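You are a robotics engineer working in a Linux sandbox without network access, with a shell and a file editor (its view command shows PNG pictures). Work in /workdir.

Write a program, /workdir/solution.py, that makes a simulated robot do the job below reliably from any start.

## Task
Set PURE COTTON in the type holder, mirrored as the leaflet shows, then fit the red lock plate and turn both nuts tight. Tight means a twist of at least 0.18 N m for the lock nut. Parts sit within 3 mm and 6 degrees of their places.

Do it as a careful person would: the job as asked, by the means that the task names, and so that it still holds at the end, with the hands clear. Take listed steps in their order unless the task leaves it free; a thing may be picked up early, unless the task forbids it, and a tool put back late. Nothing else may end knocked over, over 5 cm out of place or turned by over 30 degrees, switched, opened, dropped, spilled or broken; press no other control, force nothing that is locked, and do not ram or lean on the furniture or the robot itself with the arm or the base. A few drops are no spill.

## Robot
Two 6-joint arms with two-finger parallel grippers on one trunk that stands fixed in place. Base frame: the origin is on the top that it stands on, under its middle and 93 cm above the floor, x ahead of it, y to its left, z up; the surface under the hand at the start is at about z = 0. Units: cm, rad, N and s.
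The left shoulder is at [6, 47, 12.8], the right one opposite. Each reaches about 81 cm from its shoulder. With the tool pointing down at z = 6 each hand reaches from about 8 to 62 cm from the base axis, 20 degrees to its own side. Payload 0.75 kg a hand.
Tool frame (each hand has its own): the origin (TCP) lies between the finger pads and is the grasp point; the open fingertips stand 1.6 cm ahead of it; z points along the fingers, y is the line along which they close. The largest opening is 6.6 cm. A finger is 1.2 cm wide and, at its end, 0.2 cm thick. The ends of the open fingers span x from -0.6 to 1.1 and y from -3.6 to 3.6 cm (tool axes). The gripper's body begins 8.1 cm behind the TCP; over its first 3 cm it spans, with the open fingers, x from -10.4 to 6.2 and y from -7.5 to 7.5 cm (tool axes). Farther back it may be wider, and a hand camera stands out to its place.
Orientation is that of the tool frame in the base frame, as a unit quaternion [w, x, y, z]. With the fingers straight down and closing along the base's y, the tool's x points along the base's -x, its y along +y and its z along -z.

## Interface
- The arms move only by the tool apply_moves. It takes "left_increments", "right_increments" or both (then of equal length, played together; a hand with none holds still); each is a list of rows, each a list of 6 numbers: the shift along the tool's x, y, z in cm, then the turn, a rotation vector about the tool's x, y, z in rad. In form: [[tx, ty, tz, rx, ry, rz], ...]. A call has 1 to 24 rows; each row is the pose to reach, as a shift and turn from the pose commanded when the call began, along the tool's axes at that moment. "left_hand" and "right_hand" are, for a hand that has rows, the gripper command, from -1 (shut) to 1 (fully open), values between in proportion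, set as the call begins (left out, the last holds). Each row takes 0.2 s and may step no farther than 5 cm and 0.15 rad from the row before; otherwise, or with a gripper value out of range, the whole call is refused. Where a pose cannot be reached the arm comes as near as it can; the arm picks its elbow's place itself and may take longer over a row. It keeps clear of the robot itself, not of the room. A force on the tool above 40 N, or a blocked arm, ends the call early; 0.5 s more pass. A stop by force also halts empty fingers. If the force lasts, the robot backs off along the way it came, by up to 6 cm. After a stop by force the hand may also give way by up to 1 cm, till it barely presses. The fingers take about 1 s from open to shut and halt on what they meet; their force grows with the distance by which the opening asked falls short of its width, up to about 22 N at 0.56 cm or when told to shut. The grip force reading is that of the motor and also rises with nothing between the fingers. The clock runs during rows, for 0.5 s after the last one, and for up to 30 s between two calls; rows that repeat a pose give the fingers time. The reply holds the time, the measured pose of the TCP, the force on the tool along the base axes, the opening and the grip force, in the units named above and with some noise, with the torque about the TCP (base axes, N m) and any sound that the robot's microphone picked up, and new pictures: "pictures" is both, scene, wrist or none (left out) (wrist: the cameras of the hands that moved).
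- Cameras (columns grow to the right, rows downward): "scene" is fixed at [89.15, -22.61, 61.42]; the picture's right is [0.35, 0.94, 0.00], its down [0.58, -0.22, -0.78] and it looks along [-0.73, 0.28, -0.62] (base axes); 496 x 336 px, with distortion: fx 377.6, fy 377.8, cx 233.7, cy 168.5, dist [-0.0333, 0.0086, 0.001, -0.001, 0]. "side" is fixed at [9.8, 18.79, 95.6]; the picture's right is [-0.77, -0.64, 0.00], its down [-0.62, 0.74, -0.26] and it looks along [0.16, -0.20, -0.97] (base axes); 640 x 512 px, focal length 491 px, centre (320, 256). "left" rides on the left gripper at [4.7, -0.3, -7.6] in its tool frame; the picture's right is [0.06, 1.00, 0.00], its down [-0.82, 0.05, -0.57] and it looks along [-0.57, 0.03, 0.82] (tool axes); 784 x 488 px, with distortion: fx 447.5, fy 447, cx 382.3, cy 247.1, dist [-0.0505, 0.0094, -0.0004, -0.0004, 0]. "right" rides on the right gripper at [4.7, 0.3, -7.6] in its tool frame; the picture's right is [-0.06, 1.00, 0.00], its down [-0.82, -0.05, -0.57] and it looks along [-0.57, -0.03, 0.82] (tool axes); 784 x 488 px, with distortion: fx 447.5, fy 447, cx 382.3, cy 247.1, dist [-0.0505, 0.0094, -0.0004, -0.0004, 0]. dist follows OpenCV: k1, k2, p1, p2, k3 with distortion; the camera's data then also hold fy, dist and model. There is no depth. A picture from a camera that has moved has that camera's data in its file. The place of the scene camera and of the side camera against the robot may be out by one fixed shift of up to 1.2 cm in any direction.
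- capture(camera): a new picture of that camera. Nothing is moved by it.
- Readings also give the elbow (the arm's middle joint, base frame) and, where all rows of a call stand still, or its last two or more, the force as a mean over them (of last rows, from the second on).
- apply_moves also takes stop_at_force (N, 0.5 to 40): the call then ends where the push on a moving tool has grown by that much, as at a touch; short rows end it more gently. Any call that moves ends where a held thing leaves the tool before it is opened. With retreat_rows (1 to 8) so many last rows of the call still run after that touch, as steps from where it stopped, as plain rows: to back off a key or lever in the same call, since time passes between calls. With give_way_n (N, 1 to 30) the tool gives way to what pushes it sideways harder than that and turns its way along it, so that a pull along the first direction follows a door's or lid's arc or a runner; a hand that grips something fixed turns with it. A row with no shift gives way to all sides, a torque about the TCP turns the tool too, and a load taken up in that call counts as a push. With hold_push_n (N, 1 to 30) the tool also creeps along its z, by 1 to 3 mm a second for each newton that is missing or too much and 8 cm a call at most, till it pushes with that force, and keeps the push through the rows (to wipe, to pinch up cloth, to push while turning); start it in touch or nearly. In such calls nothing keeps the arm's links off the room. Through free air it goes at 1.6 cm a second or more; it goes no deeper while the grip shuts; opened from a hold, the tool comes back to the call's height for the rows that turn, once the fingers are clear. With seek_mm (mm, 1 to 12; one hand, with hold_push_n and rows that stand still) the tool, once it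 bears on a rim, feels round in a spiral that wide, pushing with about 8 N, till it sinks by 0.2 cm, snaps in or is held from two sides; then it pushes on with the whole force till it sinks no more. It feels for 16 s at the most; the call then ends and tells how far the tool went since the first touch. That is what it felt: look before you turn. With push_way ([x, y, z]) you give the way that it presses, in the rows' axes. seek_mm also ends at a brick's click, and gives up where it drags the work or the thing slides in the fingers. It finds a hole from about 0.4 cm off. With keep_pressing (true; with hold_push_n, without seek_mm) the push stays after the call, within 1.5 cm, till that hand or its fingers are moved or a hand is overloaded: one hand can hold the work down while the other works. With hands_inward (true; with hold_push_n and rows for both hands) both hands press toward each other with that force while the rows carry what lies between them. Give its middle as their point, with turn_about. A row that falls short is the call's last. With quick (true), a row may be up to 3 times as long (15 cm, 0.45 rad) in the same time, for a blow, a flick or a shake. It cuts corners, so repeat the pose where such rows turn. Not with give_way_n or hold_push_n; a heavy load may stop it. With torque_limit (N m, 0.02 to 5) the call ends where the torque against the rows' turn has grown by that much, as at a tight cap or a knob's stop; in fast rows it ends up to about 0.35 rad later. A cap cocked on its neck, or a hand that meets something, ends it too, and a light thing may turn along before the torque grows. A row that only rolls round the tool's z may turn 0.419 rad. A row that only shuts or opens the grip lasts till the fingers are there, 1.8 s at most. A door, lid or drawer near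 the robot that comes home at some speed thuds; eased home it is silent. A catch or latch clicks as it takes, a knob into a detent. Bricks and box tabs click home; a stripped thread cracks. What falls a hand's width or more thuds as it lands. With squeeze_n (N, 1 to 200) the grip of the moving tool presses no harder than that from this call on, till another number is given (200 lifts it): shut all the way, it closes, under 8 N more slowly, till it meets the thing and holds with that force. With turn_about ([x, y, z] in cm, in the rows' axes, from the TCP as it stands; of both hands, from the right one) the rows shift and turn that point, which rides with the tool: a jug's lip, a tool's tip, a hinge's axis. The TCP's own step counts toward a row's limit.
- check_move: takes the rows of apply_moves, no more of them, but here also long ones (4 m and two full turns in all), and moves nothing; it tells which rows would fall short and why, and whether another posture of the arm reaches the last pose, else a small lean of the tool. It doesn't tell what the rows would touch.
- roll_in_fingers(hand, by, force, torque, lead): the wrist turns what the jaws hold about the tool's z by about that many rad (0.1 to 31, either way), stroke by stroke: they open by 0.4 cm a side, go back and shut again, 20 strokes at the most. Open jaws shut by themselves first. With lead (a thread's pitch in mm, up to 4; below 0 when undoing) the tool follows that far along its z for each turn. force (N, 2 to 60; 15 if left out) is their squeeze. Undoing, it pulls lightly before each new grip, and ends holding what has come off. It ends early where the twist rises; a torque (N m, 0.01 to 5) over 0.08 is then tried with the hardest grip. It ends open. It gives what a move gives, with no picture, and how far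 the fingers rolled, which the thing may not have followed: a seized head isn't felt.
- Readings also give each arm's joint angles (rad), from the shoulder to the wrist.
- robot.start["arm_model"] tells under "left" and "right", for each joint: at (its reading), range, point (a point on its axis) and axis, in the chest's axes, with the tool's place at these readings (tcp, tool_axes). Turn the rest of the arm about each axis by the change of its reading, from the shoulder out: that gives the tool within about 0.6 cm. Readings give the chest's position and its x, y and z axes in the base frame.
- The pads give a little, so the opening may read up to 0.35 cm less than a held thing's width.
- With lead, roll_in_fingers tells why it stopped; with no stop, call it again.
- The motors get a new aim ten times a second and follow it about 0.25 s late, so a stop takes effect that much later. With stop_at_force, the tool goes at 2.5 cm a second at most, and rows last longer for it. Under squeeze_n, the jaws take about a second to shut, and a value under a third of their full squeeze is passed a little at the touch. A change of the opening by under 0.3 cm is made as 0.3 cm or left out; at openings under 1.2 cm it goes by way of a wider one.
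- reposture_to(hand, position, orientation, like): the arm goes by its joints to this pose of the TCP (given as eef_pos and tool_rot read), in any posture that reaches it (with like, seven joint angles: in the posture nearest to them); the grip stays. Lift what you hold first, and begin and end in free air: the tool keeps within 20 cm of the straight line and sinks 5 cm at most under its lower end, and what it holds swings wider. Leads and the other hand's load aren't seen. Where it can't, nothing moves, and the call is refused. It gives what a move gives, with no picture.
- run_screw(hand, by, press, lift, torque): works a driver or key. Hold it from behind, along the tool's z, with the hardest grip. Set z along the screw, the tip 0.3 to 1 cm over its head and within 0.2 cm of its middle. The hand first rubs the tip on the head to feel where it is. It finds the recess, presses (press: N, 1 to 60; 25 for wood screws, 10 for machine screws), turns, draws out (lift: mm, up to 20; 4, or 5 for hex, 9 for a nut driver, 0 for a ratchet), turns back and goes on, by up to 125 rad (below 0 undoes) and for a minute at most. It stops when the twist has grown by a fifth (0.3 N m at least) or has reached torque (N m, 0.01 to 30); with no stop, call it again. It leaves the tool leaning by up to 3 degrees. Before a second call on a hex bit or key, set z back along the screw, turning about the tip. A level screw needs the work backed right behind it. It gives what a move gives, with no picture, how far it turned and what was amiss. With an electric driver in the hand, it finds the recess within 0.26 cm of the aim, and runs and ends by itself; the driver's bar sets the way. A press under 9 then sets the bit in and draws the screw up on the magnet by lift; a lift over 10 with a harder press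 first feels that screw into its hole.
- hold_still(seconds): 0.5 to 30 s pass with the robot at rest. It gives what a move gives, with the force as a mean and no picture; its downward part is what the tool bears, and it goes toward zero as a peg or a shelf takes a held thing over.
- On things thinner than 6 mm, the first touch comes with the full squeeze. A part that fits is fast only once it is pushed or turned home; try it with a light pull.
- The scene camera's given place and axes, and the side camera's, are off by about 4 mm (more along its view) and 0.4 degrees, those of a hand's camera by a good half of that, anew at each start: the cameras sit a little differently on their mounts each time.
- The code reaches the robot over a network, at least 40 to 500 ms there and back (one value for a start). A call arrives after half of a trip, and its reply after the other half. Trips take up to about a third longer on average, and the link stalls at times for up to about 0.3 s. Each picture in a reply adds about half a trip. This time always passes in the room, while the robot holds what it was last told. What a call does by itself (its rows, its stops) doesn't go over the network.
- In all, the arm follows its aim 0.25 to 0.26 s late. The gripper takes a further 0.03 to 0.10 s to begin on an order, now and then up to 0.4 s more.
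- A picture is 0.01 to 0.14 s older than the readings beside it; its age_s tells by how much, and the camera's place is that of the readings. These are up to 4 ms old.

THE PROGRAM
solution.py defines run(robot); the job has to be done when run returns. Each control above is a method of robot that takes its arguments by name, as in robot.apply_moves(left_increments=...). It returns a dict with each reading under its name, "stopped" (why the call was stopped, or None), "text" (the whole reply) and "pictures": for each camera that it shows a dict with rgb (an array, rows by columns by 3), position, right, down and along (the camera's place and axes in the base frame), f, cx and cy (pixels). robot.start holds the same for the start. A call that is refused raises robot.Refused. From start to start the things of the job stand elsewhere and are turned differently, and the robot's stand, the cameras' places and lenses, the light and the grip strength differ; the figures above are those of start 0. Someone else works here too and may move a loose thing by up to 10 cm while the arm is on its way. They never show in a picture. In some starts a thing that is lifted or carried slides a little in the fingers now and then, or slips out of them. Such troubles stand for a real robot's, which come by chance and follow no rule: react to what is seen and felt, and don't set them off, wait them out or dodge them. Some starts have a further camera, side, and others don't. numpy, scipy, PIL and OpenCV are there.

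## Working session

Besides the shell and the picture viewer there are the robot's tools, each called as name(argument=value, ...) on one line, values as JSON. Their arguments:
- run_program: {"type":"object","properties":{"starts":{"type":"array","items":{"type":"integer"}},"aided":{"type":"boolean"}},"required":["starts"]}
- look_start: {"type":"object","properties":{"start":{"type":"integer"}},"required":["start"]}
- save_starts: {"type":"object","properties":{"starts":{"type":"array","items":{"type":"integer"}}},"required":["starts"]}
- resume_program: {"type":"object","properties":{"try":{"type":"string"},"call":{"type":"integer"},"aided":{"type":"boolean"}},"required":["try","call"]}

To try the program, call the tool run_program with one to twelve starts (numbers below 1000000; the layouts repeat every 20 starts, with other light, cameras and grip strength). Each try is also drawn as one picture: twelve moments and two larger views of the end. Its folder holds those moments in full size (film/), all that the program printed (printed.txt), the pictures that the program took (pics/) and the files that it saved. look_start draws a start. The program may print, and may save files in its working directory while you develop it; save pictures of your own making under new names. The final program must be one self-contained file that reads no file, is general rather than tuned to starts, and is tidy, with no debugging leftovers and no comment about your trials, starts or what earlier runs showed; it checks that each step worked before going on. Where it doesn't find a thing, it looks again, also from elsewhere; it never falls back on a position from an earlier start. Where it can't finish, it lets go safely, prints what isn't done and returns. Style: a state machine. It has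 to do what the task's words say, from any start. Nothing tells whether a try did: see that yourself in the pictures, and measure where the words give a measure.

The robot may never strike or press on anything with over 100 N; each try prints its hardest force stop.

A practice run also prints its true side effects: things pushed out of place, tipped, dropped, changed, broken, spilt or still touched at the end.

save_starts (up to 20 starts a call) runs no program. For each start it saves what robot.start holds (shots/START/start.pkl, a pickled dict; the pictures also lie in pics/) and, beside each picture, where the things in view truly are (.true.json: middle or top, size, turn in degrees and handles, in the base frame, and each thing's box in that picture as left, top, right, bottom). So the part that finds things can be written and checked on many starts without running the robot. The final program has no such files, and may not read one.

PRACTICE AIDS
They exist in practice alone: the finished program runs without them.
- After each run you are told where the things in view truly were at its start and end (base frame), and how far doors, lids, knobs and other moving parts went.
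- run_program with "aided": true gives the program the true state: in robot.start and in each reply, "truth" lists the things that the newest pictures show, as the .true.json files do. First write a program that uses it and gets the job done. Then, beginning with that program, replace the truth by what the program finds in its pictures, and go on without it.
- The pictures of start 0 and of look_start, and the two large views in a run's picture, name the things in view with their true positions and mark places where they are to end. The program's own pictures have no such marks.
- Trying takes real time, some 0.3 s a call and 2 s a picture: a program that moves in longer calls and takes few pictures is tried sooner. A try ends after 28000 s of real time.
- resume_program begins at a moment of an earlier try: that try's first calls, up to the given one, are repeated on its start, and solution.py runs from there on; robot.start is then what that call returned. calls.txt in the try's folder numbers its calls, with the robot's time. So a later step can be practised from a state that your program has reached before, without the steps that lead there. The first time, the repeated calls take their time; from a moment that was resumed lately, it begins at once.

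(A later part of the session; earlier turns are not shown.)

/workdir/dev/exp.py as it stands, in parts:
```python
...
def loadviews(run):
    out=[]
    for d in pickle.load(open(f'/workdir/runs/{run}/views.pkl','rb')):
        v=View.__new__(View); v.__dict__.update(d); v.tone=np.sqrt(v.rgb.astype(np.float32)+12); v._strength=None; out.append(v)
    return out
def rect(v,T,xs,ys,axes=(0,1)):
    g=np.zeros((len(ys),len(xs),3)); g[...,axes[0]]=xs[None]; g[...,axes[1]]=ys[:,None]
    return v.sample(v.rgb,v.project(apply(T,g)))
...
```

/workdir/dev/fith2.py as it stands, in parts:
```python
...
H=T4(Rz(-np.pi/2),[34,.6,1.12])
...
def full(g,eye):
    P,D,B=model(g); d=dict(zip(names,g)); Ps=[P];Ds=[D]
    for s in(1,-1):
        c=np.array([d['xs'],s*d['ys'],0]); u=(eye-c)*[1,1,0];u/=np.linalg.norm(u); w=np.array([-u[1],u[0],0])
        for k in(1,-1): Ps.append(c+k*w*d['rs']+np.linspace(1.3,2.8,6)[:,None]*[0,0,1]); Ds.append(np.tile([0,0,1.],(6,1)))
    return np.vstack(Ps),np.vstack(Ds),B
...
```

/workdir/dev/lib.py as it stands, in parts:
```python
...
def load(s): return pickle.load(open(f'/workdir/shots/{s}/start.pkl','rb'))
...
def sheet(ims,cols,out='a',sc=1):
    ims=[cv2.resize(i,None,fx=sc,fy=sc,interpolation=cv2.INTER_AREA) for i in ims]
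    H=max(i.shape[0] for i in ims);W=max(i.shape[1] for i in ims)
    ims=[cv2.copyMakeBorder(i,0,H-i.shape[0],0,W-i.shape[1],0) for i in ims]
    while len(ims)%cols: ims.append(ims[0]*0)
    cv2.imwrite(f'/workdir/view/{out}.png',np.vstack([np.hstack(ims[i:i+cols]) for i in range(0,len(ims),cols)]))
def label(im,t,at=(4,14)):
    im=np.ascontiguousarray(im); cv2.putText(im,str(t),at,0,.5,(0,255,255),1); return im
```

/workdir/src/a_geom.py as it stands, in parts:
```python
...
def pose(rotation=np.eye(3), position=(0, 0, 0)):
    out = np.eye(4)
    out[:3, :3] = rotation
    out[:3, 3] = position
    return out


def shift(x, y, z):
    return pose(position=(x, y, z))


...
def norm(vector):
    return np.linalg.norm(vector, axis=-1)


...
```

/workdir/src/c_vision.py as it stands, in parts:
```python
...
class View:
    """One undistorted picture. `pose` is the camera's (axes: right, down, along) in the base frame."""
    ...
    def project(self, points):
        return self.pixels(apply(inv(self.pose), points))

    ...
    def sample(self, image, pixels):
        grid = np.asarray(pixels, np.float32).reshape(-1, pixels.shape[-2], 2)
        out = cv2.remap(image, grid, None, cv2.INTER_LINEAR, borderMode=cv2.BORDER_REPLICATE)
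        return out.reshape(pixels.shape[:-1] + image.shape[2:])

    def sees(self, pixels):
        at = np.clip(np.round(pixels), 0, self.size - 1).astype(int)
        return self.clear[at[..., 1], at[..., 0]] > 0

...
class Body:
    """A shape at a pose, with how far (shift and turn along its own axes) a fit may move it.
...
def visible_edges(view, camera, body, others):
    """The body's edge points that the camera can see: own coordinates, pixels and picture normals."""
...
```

View /workdir/view/a.png

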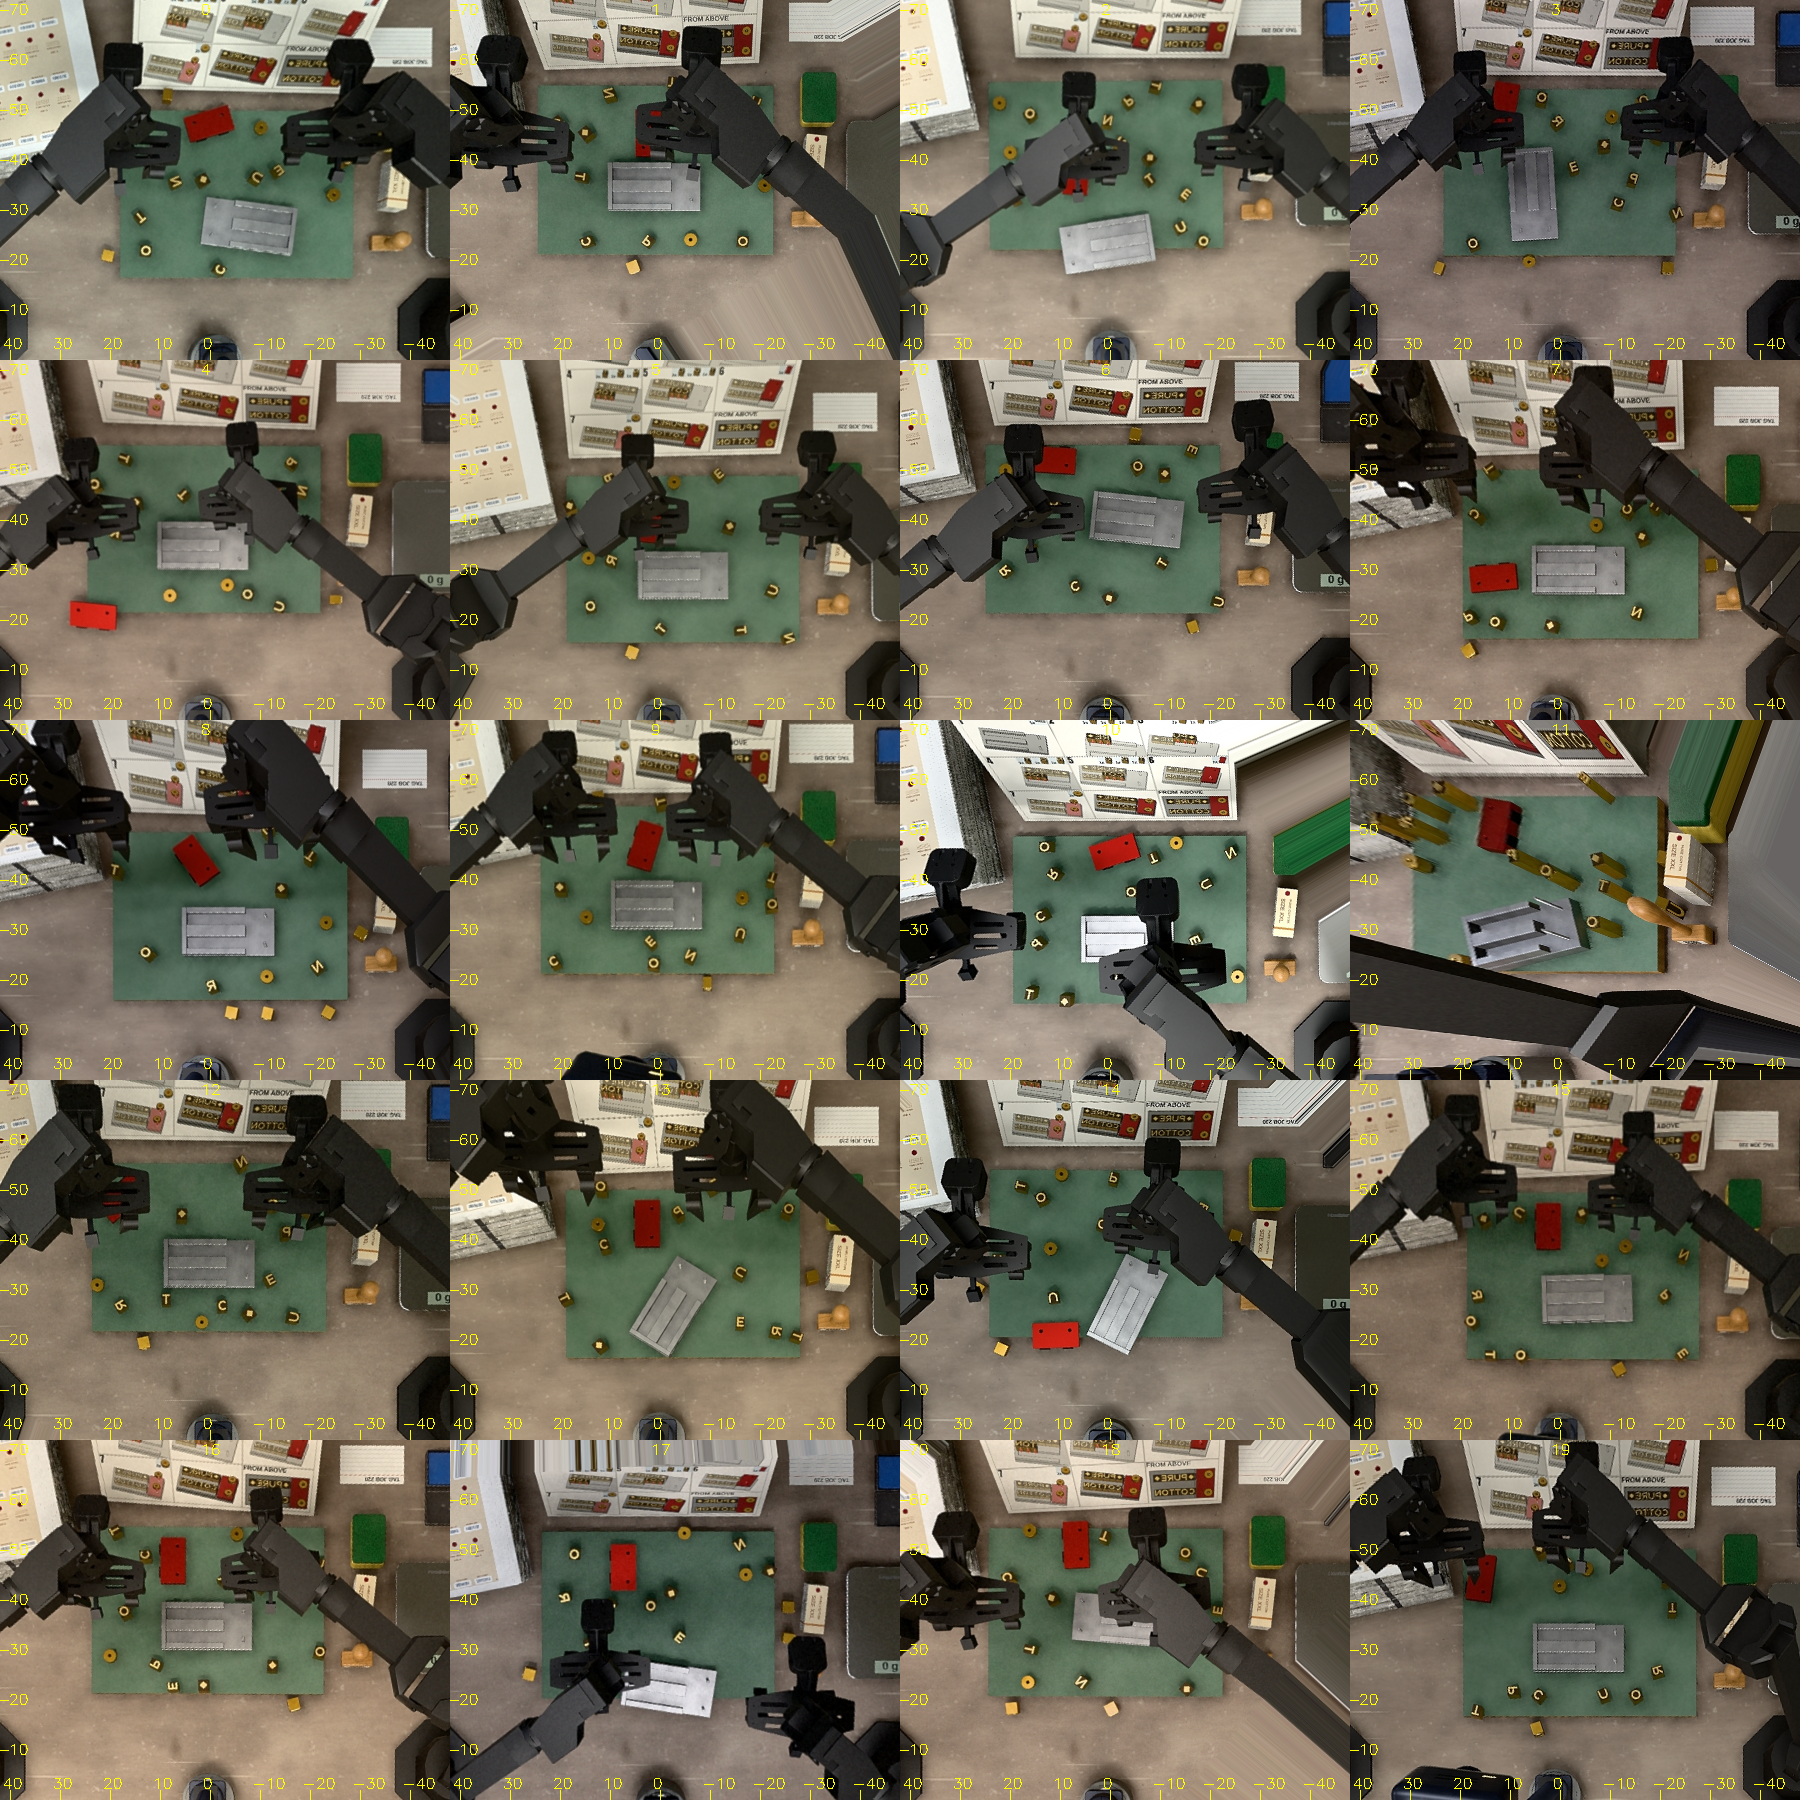

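```bash
cd /workdir/dev; cat > t13.py <<'EOF'
from exp import *
ims=[]
def grid(im,x0,z1,k,xs,zs):
    im=np.ascontiguousarray(im[:,:,::-1])
    for x in xs: cv2.line(im,(int((x-x0)*k),0),(int((x-x0)*k),999),(0,160,160)); label(im,x,(int((x-x0)*k),14))
    for z in zs: cv2.line(im,(0,int((z1-z)*k)),(999,int((z1-z)*k)),(0,160,160)); label(im,z,(0,int((z1-z)*k)))
    return im
for s,cam,y in((3,'scene',-19.5),(4,'scene',22.5),(3,'scene',26.5),(6,'scene',26.5),(11,'side',26.5),(13,'scene',21.5)):
    v=View(load(s)['pictures'][cam])
    ims.append(grid(rect(v,shift(0,y,0),np.arange(35,80,1/12),np.arange(35,-3,-1/12),(0,2)),35,35,12,range(35,80,5),range(0,35,5)))
sheet(ims,3,'a')
V=loadviews('005_start13')
ims=[]
for i in(10,15,22,8,9,28,29,34,35):
    v=V[i]
    xs=np.arange(28,-42,-.1); ys=np.arange(58,10,-.1)
    g=np.stack([*np.meshgrid(ys,xs,indexing='ij'),np.full((len(ys),len(xs)),1.12)],-1); px=v.project(g)
    ims.append(v.sample(v.rgb,px)*v.sees(px)[...,None]*(norm(g-v.pose[:3,3])<24)[...,None])
m=np.max(ims,0).astype(np.uint8)
m=np.ascontiguousarray(m[:,:,::-1])
for x in range(10,58,5): cv2.line(m,(0,(58-x)*10),(999,(58-x)*10),(0,160,160)); label(m,x,(0,(58-x)*10))
for y in range(-40,28,5): cv2.line(m,((28-y)*10,0),((28-y)*10,999),(0,160,160)); label(m,y,((28-y)*10,14))
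sheet([m],1,'b',1.6)
EOF
python3 t13.py
```

```text
(no output)
```

View /workdir/view/a.png

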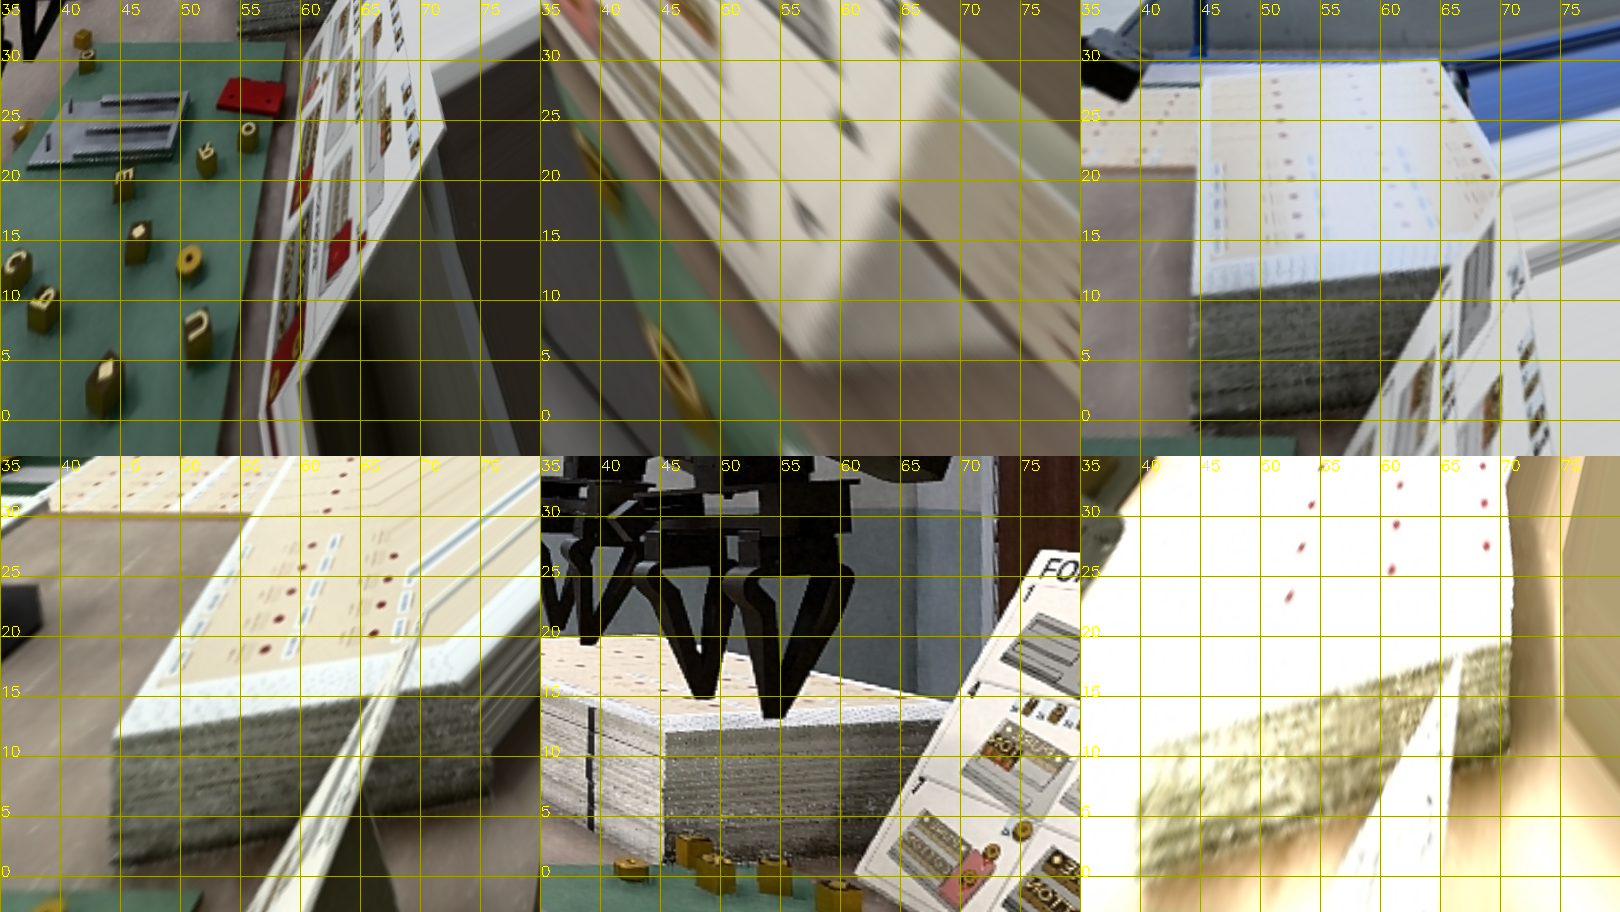

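View /workdir/view/b.png

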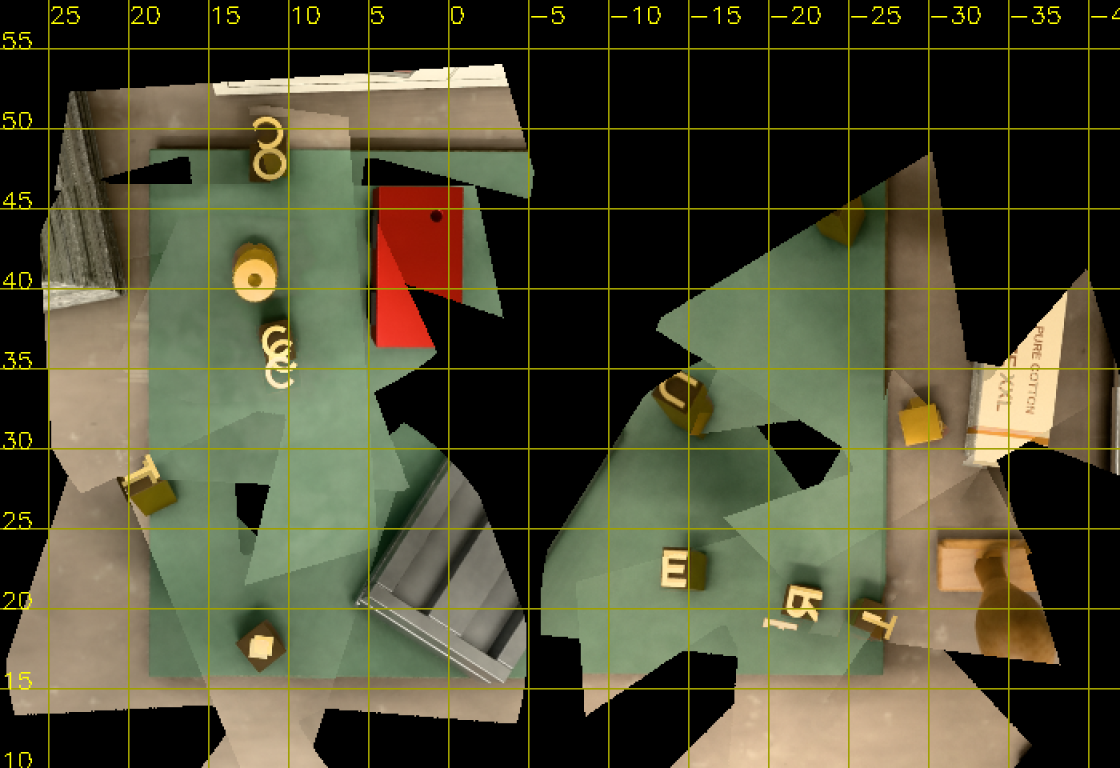

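```bash
cd /workdir/dev; cat > t14.py <<'EOF'
from exp import *
ims=[]
for s in range(20):
    st_=load(s)
    for h in('left','right'):
        v=View(st_['pictures'][h]); c=cv2.GaussianBlur(v.rgb.astype(np.float32),(0,0),1)+4
        r,g,b=c.transpose(2,0,1)
        green=(g>1.12*r)&(g>1.03*b)&(g>35)&(b>.55*g)
        m=np.median(c[green],0)
        print(s,h,m,m/m[1],green.mean().round(2))
        if h=='right' and s in(0,1,3,7,8,9,10,13,17):
            c=c*(np.array([.7,1,.76])*m[1]/m); r,g,b=c.transpose(2,0,1)
            y=1-b/np.minimum(r,g)
            ims+=[v.rgb[:,:,::-1],cv2.applyColorMap((np.clip(y,0,1)*255).astype(np.uint8),cv2.COLORMAP_TURBO)]
sheet(ims,4,'a',.58)
EOF
python3 t14.py
```

```text
0 left [ 80.33 109.95  90.76] [0.73 1.   0.83] 0.18
0 right [104.41 130.51 107.96] [0.8  1.   0.83] 0.33
1 left [113.36 141.57 116.71] [0.8  1.   0.82] 0.19
1 right [123.18 155.87 132.13] [0.79 1.   0.85] 0.25
2 left [126.43 162.36 136.88] [0.78 1.   0.84] 0.31
2 right [126.18 160.47 134.79] [0.79 1.   0.84] 0.25
3 left [101.66 130.74 113.67] [0.78 1.   0.87] 0.25
3 right [100.45 126.3  109.21] [0.8  1.   0.86] 0.23
4 left [102.11 133.74 116.32] [0.76 1.   0.87] 0.23
4 right [113.14 136.02 112.06] [0.83 1.   0.82] 0.22
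5 left [113.58 139.65 111.01] [0.81 1.   0.79] 0.22
5 right [127.46 161.53 129.27] [0.79 1.   0.8 ] 0.2
6 left [103.88 134.56 113.49] [0.77 1.   0.84] 0.23
6 right [106.43 131.69 109.53] [0.81 1.   0.83] 0.11
7 left [72.03 89.92 68.78] [0.8  1.   0.76] 0.25
7 right [ 83.63 102.36  80.3 ] [0.82 1.   0.78] 0.28
8 left [ 79.13 101.77  83.35] [0.78 1.   0.82] 0.23
8 right [68.34 92.07 75.5 ] [0.74 1.   0.82] 0.22
9 left [106.97 133.41 109.4 ] [0.8  1.   0.82] 0.22
9 right [117.32 142.77 117.96] [0.82 1.   0.83] 0.23
10 left [ 98.38 127.77 108.97] [0.77 1.   0.85] 0.24
10 right [ 97.56 126.88 107.59] [0.77 1.   0.85] 0.24
11 left [ 94.8  118.65  99.62] [0.8  1.   0.84] 0.29
11 right [ 98.96 126.9  111.15] [0.78 1.   0.88] 0.29
12 left [ 88.97 116.24  89.1 ] [0.77 1.   0.77] 0.14
12 right [ 92.83 123.92  93.79] [0.75 1.   0.76] 0.26
13 left [ 94.64 120.68  89.3 ] [0.78 1.   0.74] 0.21
13 right [101.53 121.87  90.71] [0.83 1.   0.74] 0.29
14 left [ 86.84 112.04  90.48] [0.78 1.   0.81] 0.25
14 right [ 86.79 111.69  90.52] [0.78 1.   0.81] 0.33
15 left [66.21 92.13 69.1 ] [0.72 1.   0.75] 0.2
15 right [ 91.85 118.14  89.81] [0.78 1.   0.76] 0.28
16 left [119.21 138.19 108.71] [0.86 1.   0.79] 0.18
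16 right [136.6  163.78 132.16] [0.83 1.   0.81] 0.21
17 left [ 98.8  127.63 108.34] [0.77 1.   0.85] 0.33
17 right [ 86.86 109.86  93.79] [0.79 1.   0.85] 0.26
18 left [103.47 122.96  98.88] [0.84 1.   0.8 ] 0.22
18 right [106.32 127.36 102.2 ] [0.83 1.   0.8 ] 0.18
19 left [ 88.12 121.84 101.  ] [0.72 1.   0.83] 0.19
19 right [ 97.11 124.44 102.27] [0.78 1.   0.82] 0.32
```

View /workdir/view/a.png

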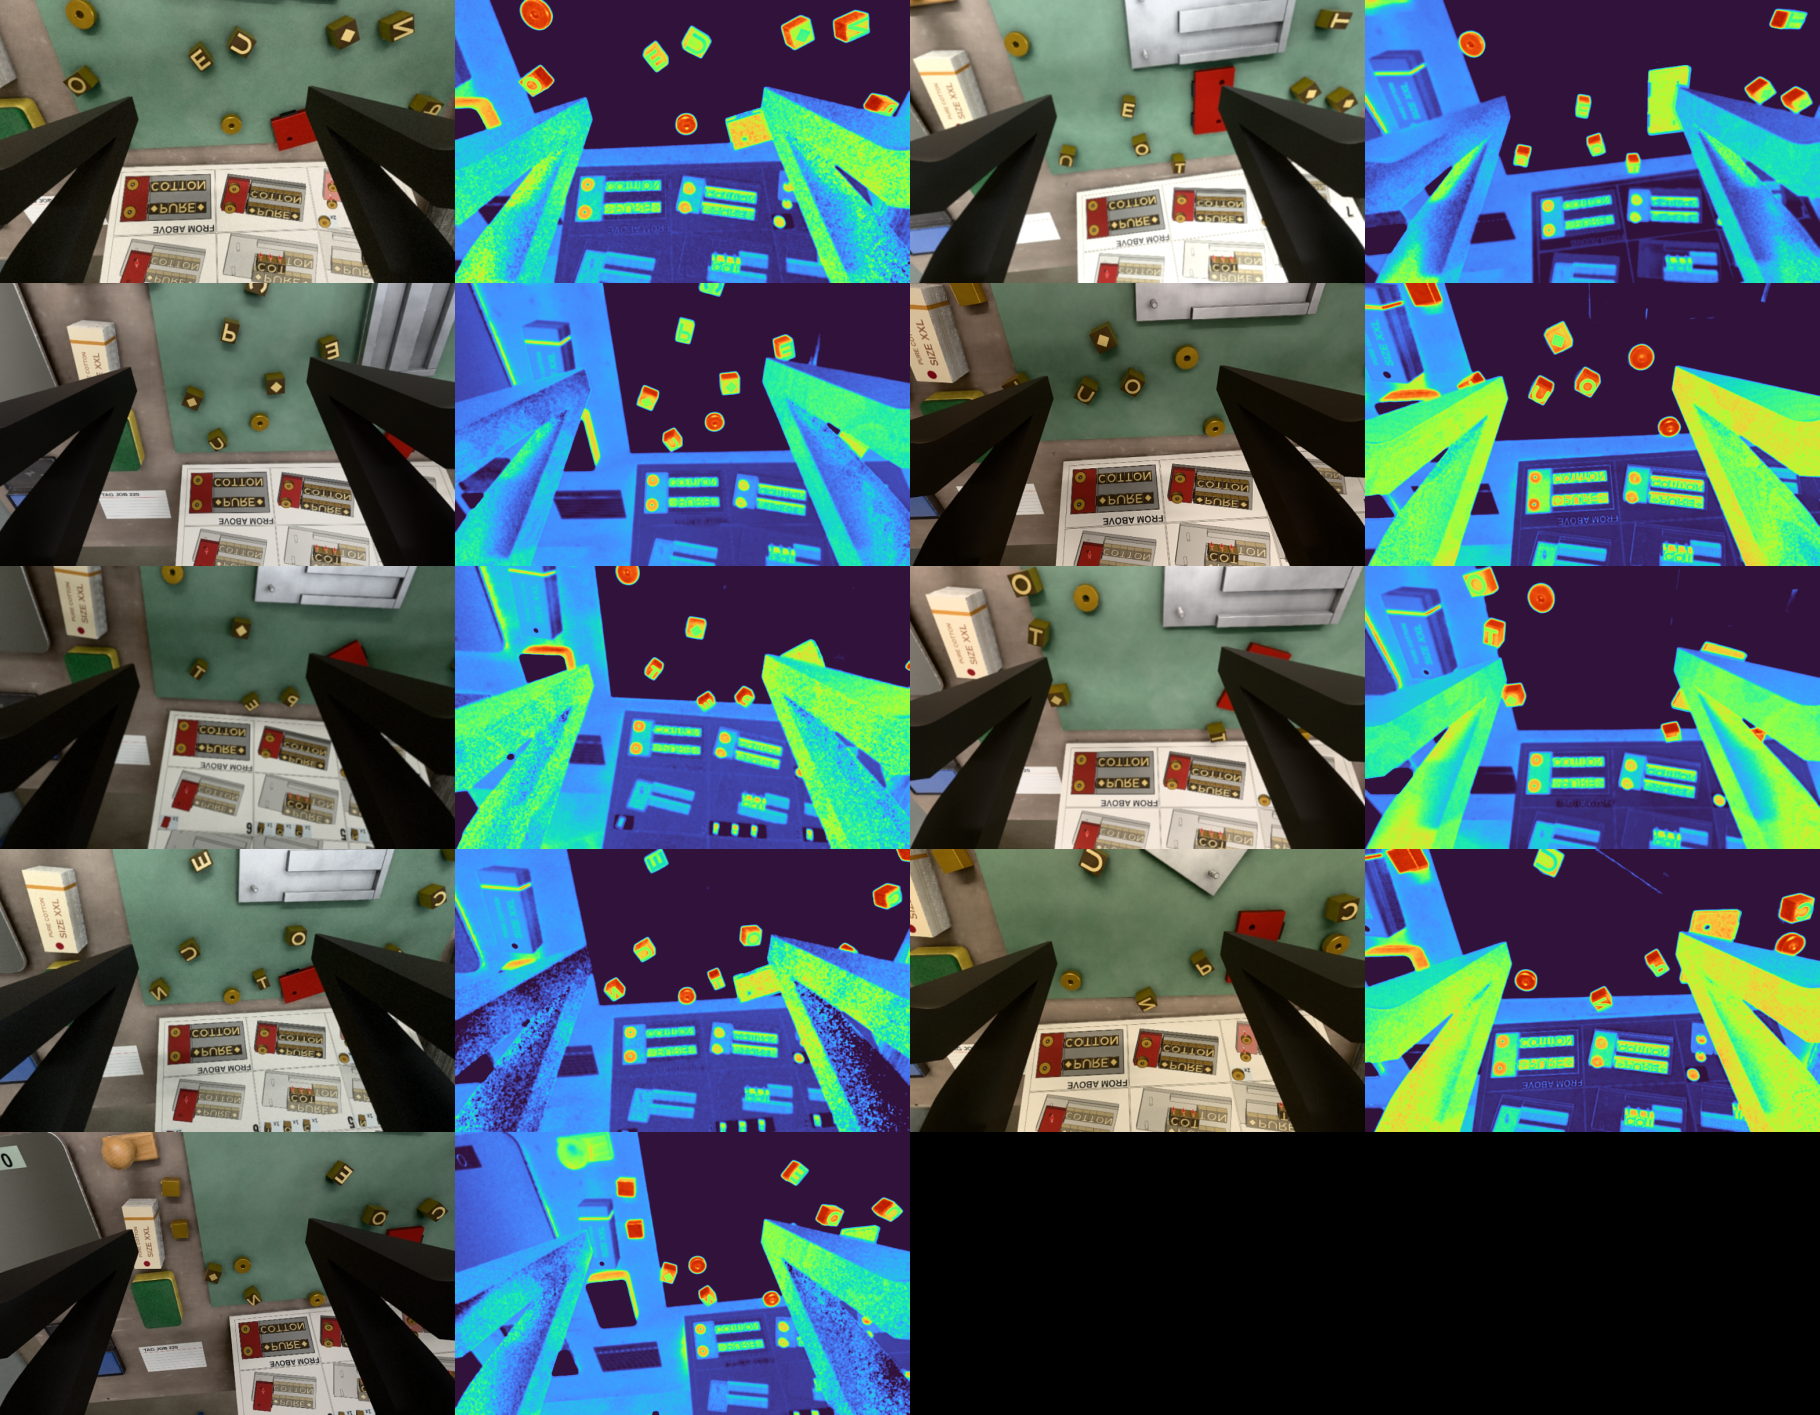

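```bash
cd /workdir/dev; cat > t15.py <<'EOF'
from exp import *
V=loadviews('006_start13')
ims=[]
for i in(11,19,25,39):
    v=V[i]; H=V[i if hasattr(v,'holder') else 17].holder; b=Body(HOLDER,H)
    cov=[Body(TYPES['E'].shape,v.held,held=True)] if hasattr(v,'held') and i!=25 else []
    if i!=11: cov+=[Body(TYPES['E'].shape,H@shift(WALL_X+.83,-ROW_Y,FLOOR))]
    cam,_=fit(v,[b],np.array([.15,.15,.15,.01,.01,.01]),(7,4,3,2,2),None,cov); print(b.score)
    im=cv2.resize(v.rgb[:,:,::-1],None,fx=2,fy=2,interpolation=cv2.INTER_CUBIC)
    for p in visible_edges(v,cam,b,[b]+cov)[1]:
        p=(p+.5)*2-.5; cv2.circle(im,(int(p[0]*16),int(p[1]*16)),24,(0,0,255),-1,cv2.LINE_AA,4)
    ims.append(im[:620,500:1450])
sheet(ims,2,'a')
EOF
python3 t15.py; cat fith2.py | head -70
```

```text
0.6314986537514181
0.694126045074878
0.8152576858328259
0.7230270297204324
from vis0 import *
vs=views('003_start1')
H=T4(Rz(-np.pi/2),[34,.6,1.12])
G=dict(hb=.97,hr=1.83,he=1.83,xe=-8.2,xr=3.17,yi=3.55,yd=1.12,xs=7.08,ys=2.92,Y=4.6,yo=4.6,rs=.3,xw=-8.9)
names=list(G)
def model(g):
    d=dict(zip(names,g)); hb,hr,he,xe,xr,yi,yd,xs,ys,Y,yo,rs,xw=g; X=8.9; E=[]
    for s in(1,-1):
        E+=[((-X,s*Y,0),(X,s*Y,0),30),((xr,s*Y,hb),(X,s*Y,hb),12),((xe,s*yo,hr),(xr,s*yo,hr),24),((xw,s*Y,he),(xe,s*Y,he),2)]
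        for y in(yi,yd): E+=[((xe,s*y,z),(xr,s*y,z),24) for z in(hb,hr)]+[((xr,s*y,hb),(xr,s*y,hr),2)]
        for z in(hb,hr): E+=[((xr,s*yi,z),(xr,s*yo,z),3)]
        E+=[((xe,s*yd,z),(xe,s*yi,z),6) for z in(hb,he)]+[((X,s*Y,0),(X,s*Y,hb),2),((-X,s*Y,0),(-X,s*Y,hr),3)]
    E+=[((X,-Y,z),(X,Y,z),20) for z in(0,hb)]+[((-X,-Y,0),(-X,Y,0),20),((xw,-Y,he),(xw,Y,he),20)]+[((xr,-yd,z),(xr,yd,z),6) for z in(hb,hr)]
    P=[];D=[]
    for a,b,n in E:
        a=np.array(a,float);b=np.array(b,float); t=(np.arange(n)+.7)/(n+.4); P.append(a+t[:,None]*(b-a)); D.append(np.tile((b-a)/np.linalg.norm(b-a),(n,1)))
    B=[((-X,-Y,0),(X,Y,hb)),((-X,-Y,0),(xe,Y,he)),((-X,-yd,0),(xr,yd,hr)),((-X,yi,0),(xr,yo,hr)),((-X,-yo,0),(xr,-yi,hr))]
    return np.vstack(P),np.vstack(D),B
def full(g,eye):
    P,D,B=model(g); d=dict(zip(names,g)); Ps=[P];Ds=[D]
    for s in(1,-1):
        c=np.array([d['xs'],s*d['ys'],0]); u=(eye-c)*[1,1,0];u/=np.linalg.norm(u); w=np.array([-u[1],u[0],0])
        for k in(1,-1): Ps.append(c+k*w*d['rs']+np.linspace(1.3,2.8,6)[:,None]*[0,0,1]); Ds.append(np.tile([0,0,1.],(6,1)))
    return np.vstack(Ps),np.vstack(Ds),B
idx=[2,3,4,5,6,7,17,18]; vv=[vs[i] for i in idx]
g=np.array(list(G.values())); 
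x=np.array([[.46,.43,-.86,-.049,-.071,.064] if v.h=='right' else [.21,-.41,-.45,0,-.026,.053] for v in vv])
hb,hr,he,xe,xr,yi,yd,xs,ys,Y,yo,rs,xw=g;X=8.9
M={0:[((X,-Y,hb),(195,9)),((X,Y,hb),(277,267)),((xr,-yd,hr),(403,110)),((xr,yd,hr),(410,175)),((xr,yi,hr),(417,238)),((xr,Y,hr),(420,258)),((xe,-yd,hr),(757,63))],
1:[((X,-Y,hb),(197,92)),((X,Y,hb),(302,277)),((xr,-Y,hr),(438,85)),((xr,-yi,hr),(440,118)),((xr,-yd,hr),(440,187)),((xr,yd,hr),(440,230)),((xr,Y,hr),(442,278))]}
for k,S in M.items():
    v=vv[k]; x[k]=least_squares(lambda z:(v.proj(ap(inv(v.T@ex(z))@H,np.array([s[0] for s in S])))-v.und([s[1] for s in S])).ravel(),x[k]).x
x[2]=np.array([0.55,0.08,-0.87,-3.47,-0.89,3.63]);x[4]=[0.42,0.26,-0.93,-3.9,-3.15,3.91];x[5]=[-0.37,0.66,-0.75,-1.55,-2.91,0.98];x[6]=[0.35,-0.3,-0.26,-1.3,-2.11,2.7]
for k in(2,4,5,6): x[k,3:]/=57.3
def corr(v,T,g,L):
    eye=inv(T)[:3,3]; P,D,B=full(g,eye); px=v.proj(ap(T,P)); t=v.proj(ap(T,P+.01*D))-px; t/=np.linalg.norm(t,axis=1)[:,None]; nr=np.c_[t[:,1],-t[:,0]]
    ok=~hit(eye,P,B)&(px[:,0]>8)&(px[:,0]<776)&(px[:,1]>8)&(px[:,1]<480)
    m=np.zeros((488,784),np.uint8); cv2.fillPoly(m,[np.array([(0,215),(250,140),(262,200),(170,488),(0,488)]),np.array([(784,215),(530,140),(520,200),(630,488),(784,488)])],1)
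    ok&=m[px[:,1].astype(int).clip(0,487),px[:,0].astype(int).clip(0,783)]==0
    off,st=search(v,px,nr,L); ok&=st>.35
    return ok,px+off[:,None]*nr,nr,eye
for it,L in enumerate([8,8,6,6,6,5,5,4,4,3,3,3,3]):
    C=[corr(v,inv(v.T@ex(xx))@H,g,L) for v,xx in zip(vv,x)]
    free=it>=4; ng=len(g)
    def res(z):
        gg=z[:ng]; o=[(gg-g)*(3 if free else 1e3),[(gg[-1]+8.9)*1e3]]
        for k,(v,(ok,q,nr,eye)) in enumerate(zip(vv,C)):
            P,_,_=full(gg,eye); T=inv(v.T@ex(z[ng+6*k:ng+6+6*k]))@H
            e=((v.proj(ap(T,P))-q)*nr).sum(1)[ok]/(L/5); o.append(np.sign(e)*np.sqrt(np.log1p(e*e))); o.append((z[ng+6*k:ng+6+6*k]-x[k])*[1,1,1,20,20,20]*L/4)
        return np.concatenate(o)
    s=least_squares(res,np.r_[g,x.ravel()],max_nfev=20); g=s.x[:ng]; x=s.x[ng:].reshape(-1,6)
    if it in(5,12): print(L,np.median(abs(s.fun)).round(2),dict(zip(names,g.round(2).tolist())))
print(x*[1,1,1,57.3,57.3,57.3])
ims=[]
for v,xx in zip(vv,x):
    T=inv(v.T@ex(xx))@H; eye=inv(T)[:3,3]; P,D,B=full(g,eye); im=v.im[:,:,::-1].copy()
    for p in v.proj(ap(T,P))[~hit(eye,P,B)]: cv2.circle(im,(int(p[0]*16),int(p[1]*16)),20,(0,0,255),-1,cv2.LINE_AA,4)
    ims.append(im[:400,120:])
cv2.imwrite('../view/a.png',np.vstack([np.hstack(ims[i:i+2]) for i in range(0,8,2)]))
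```

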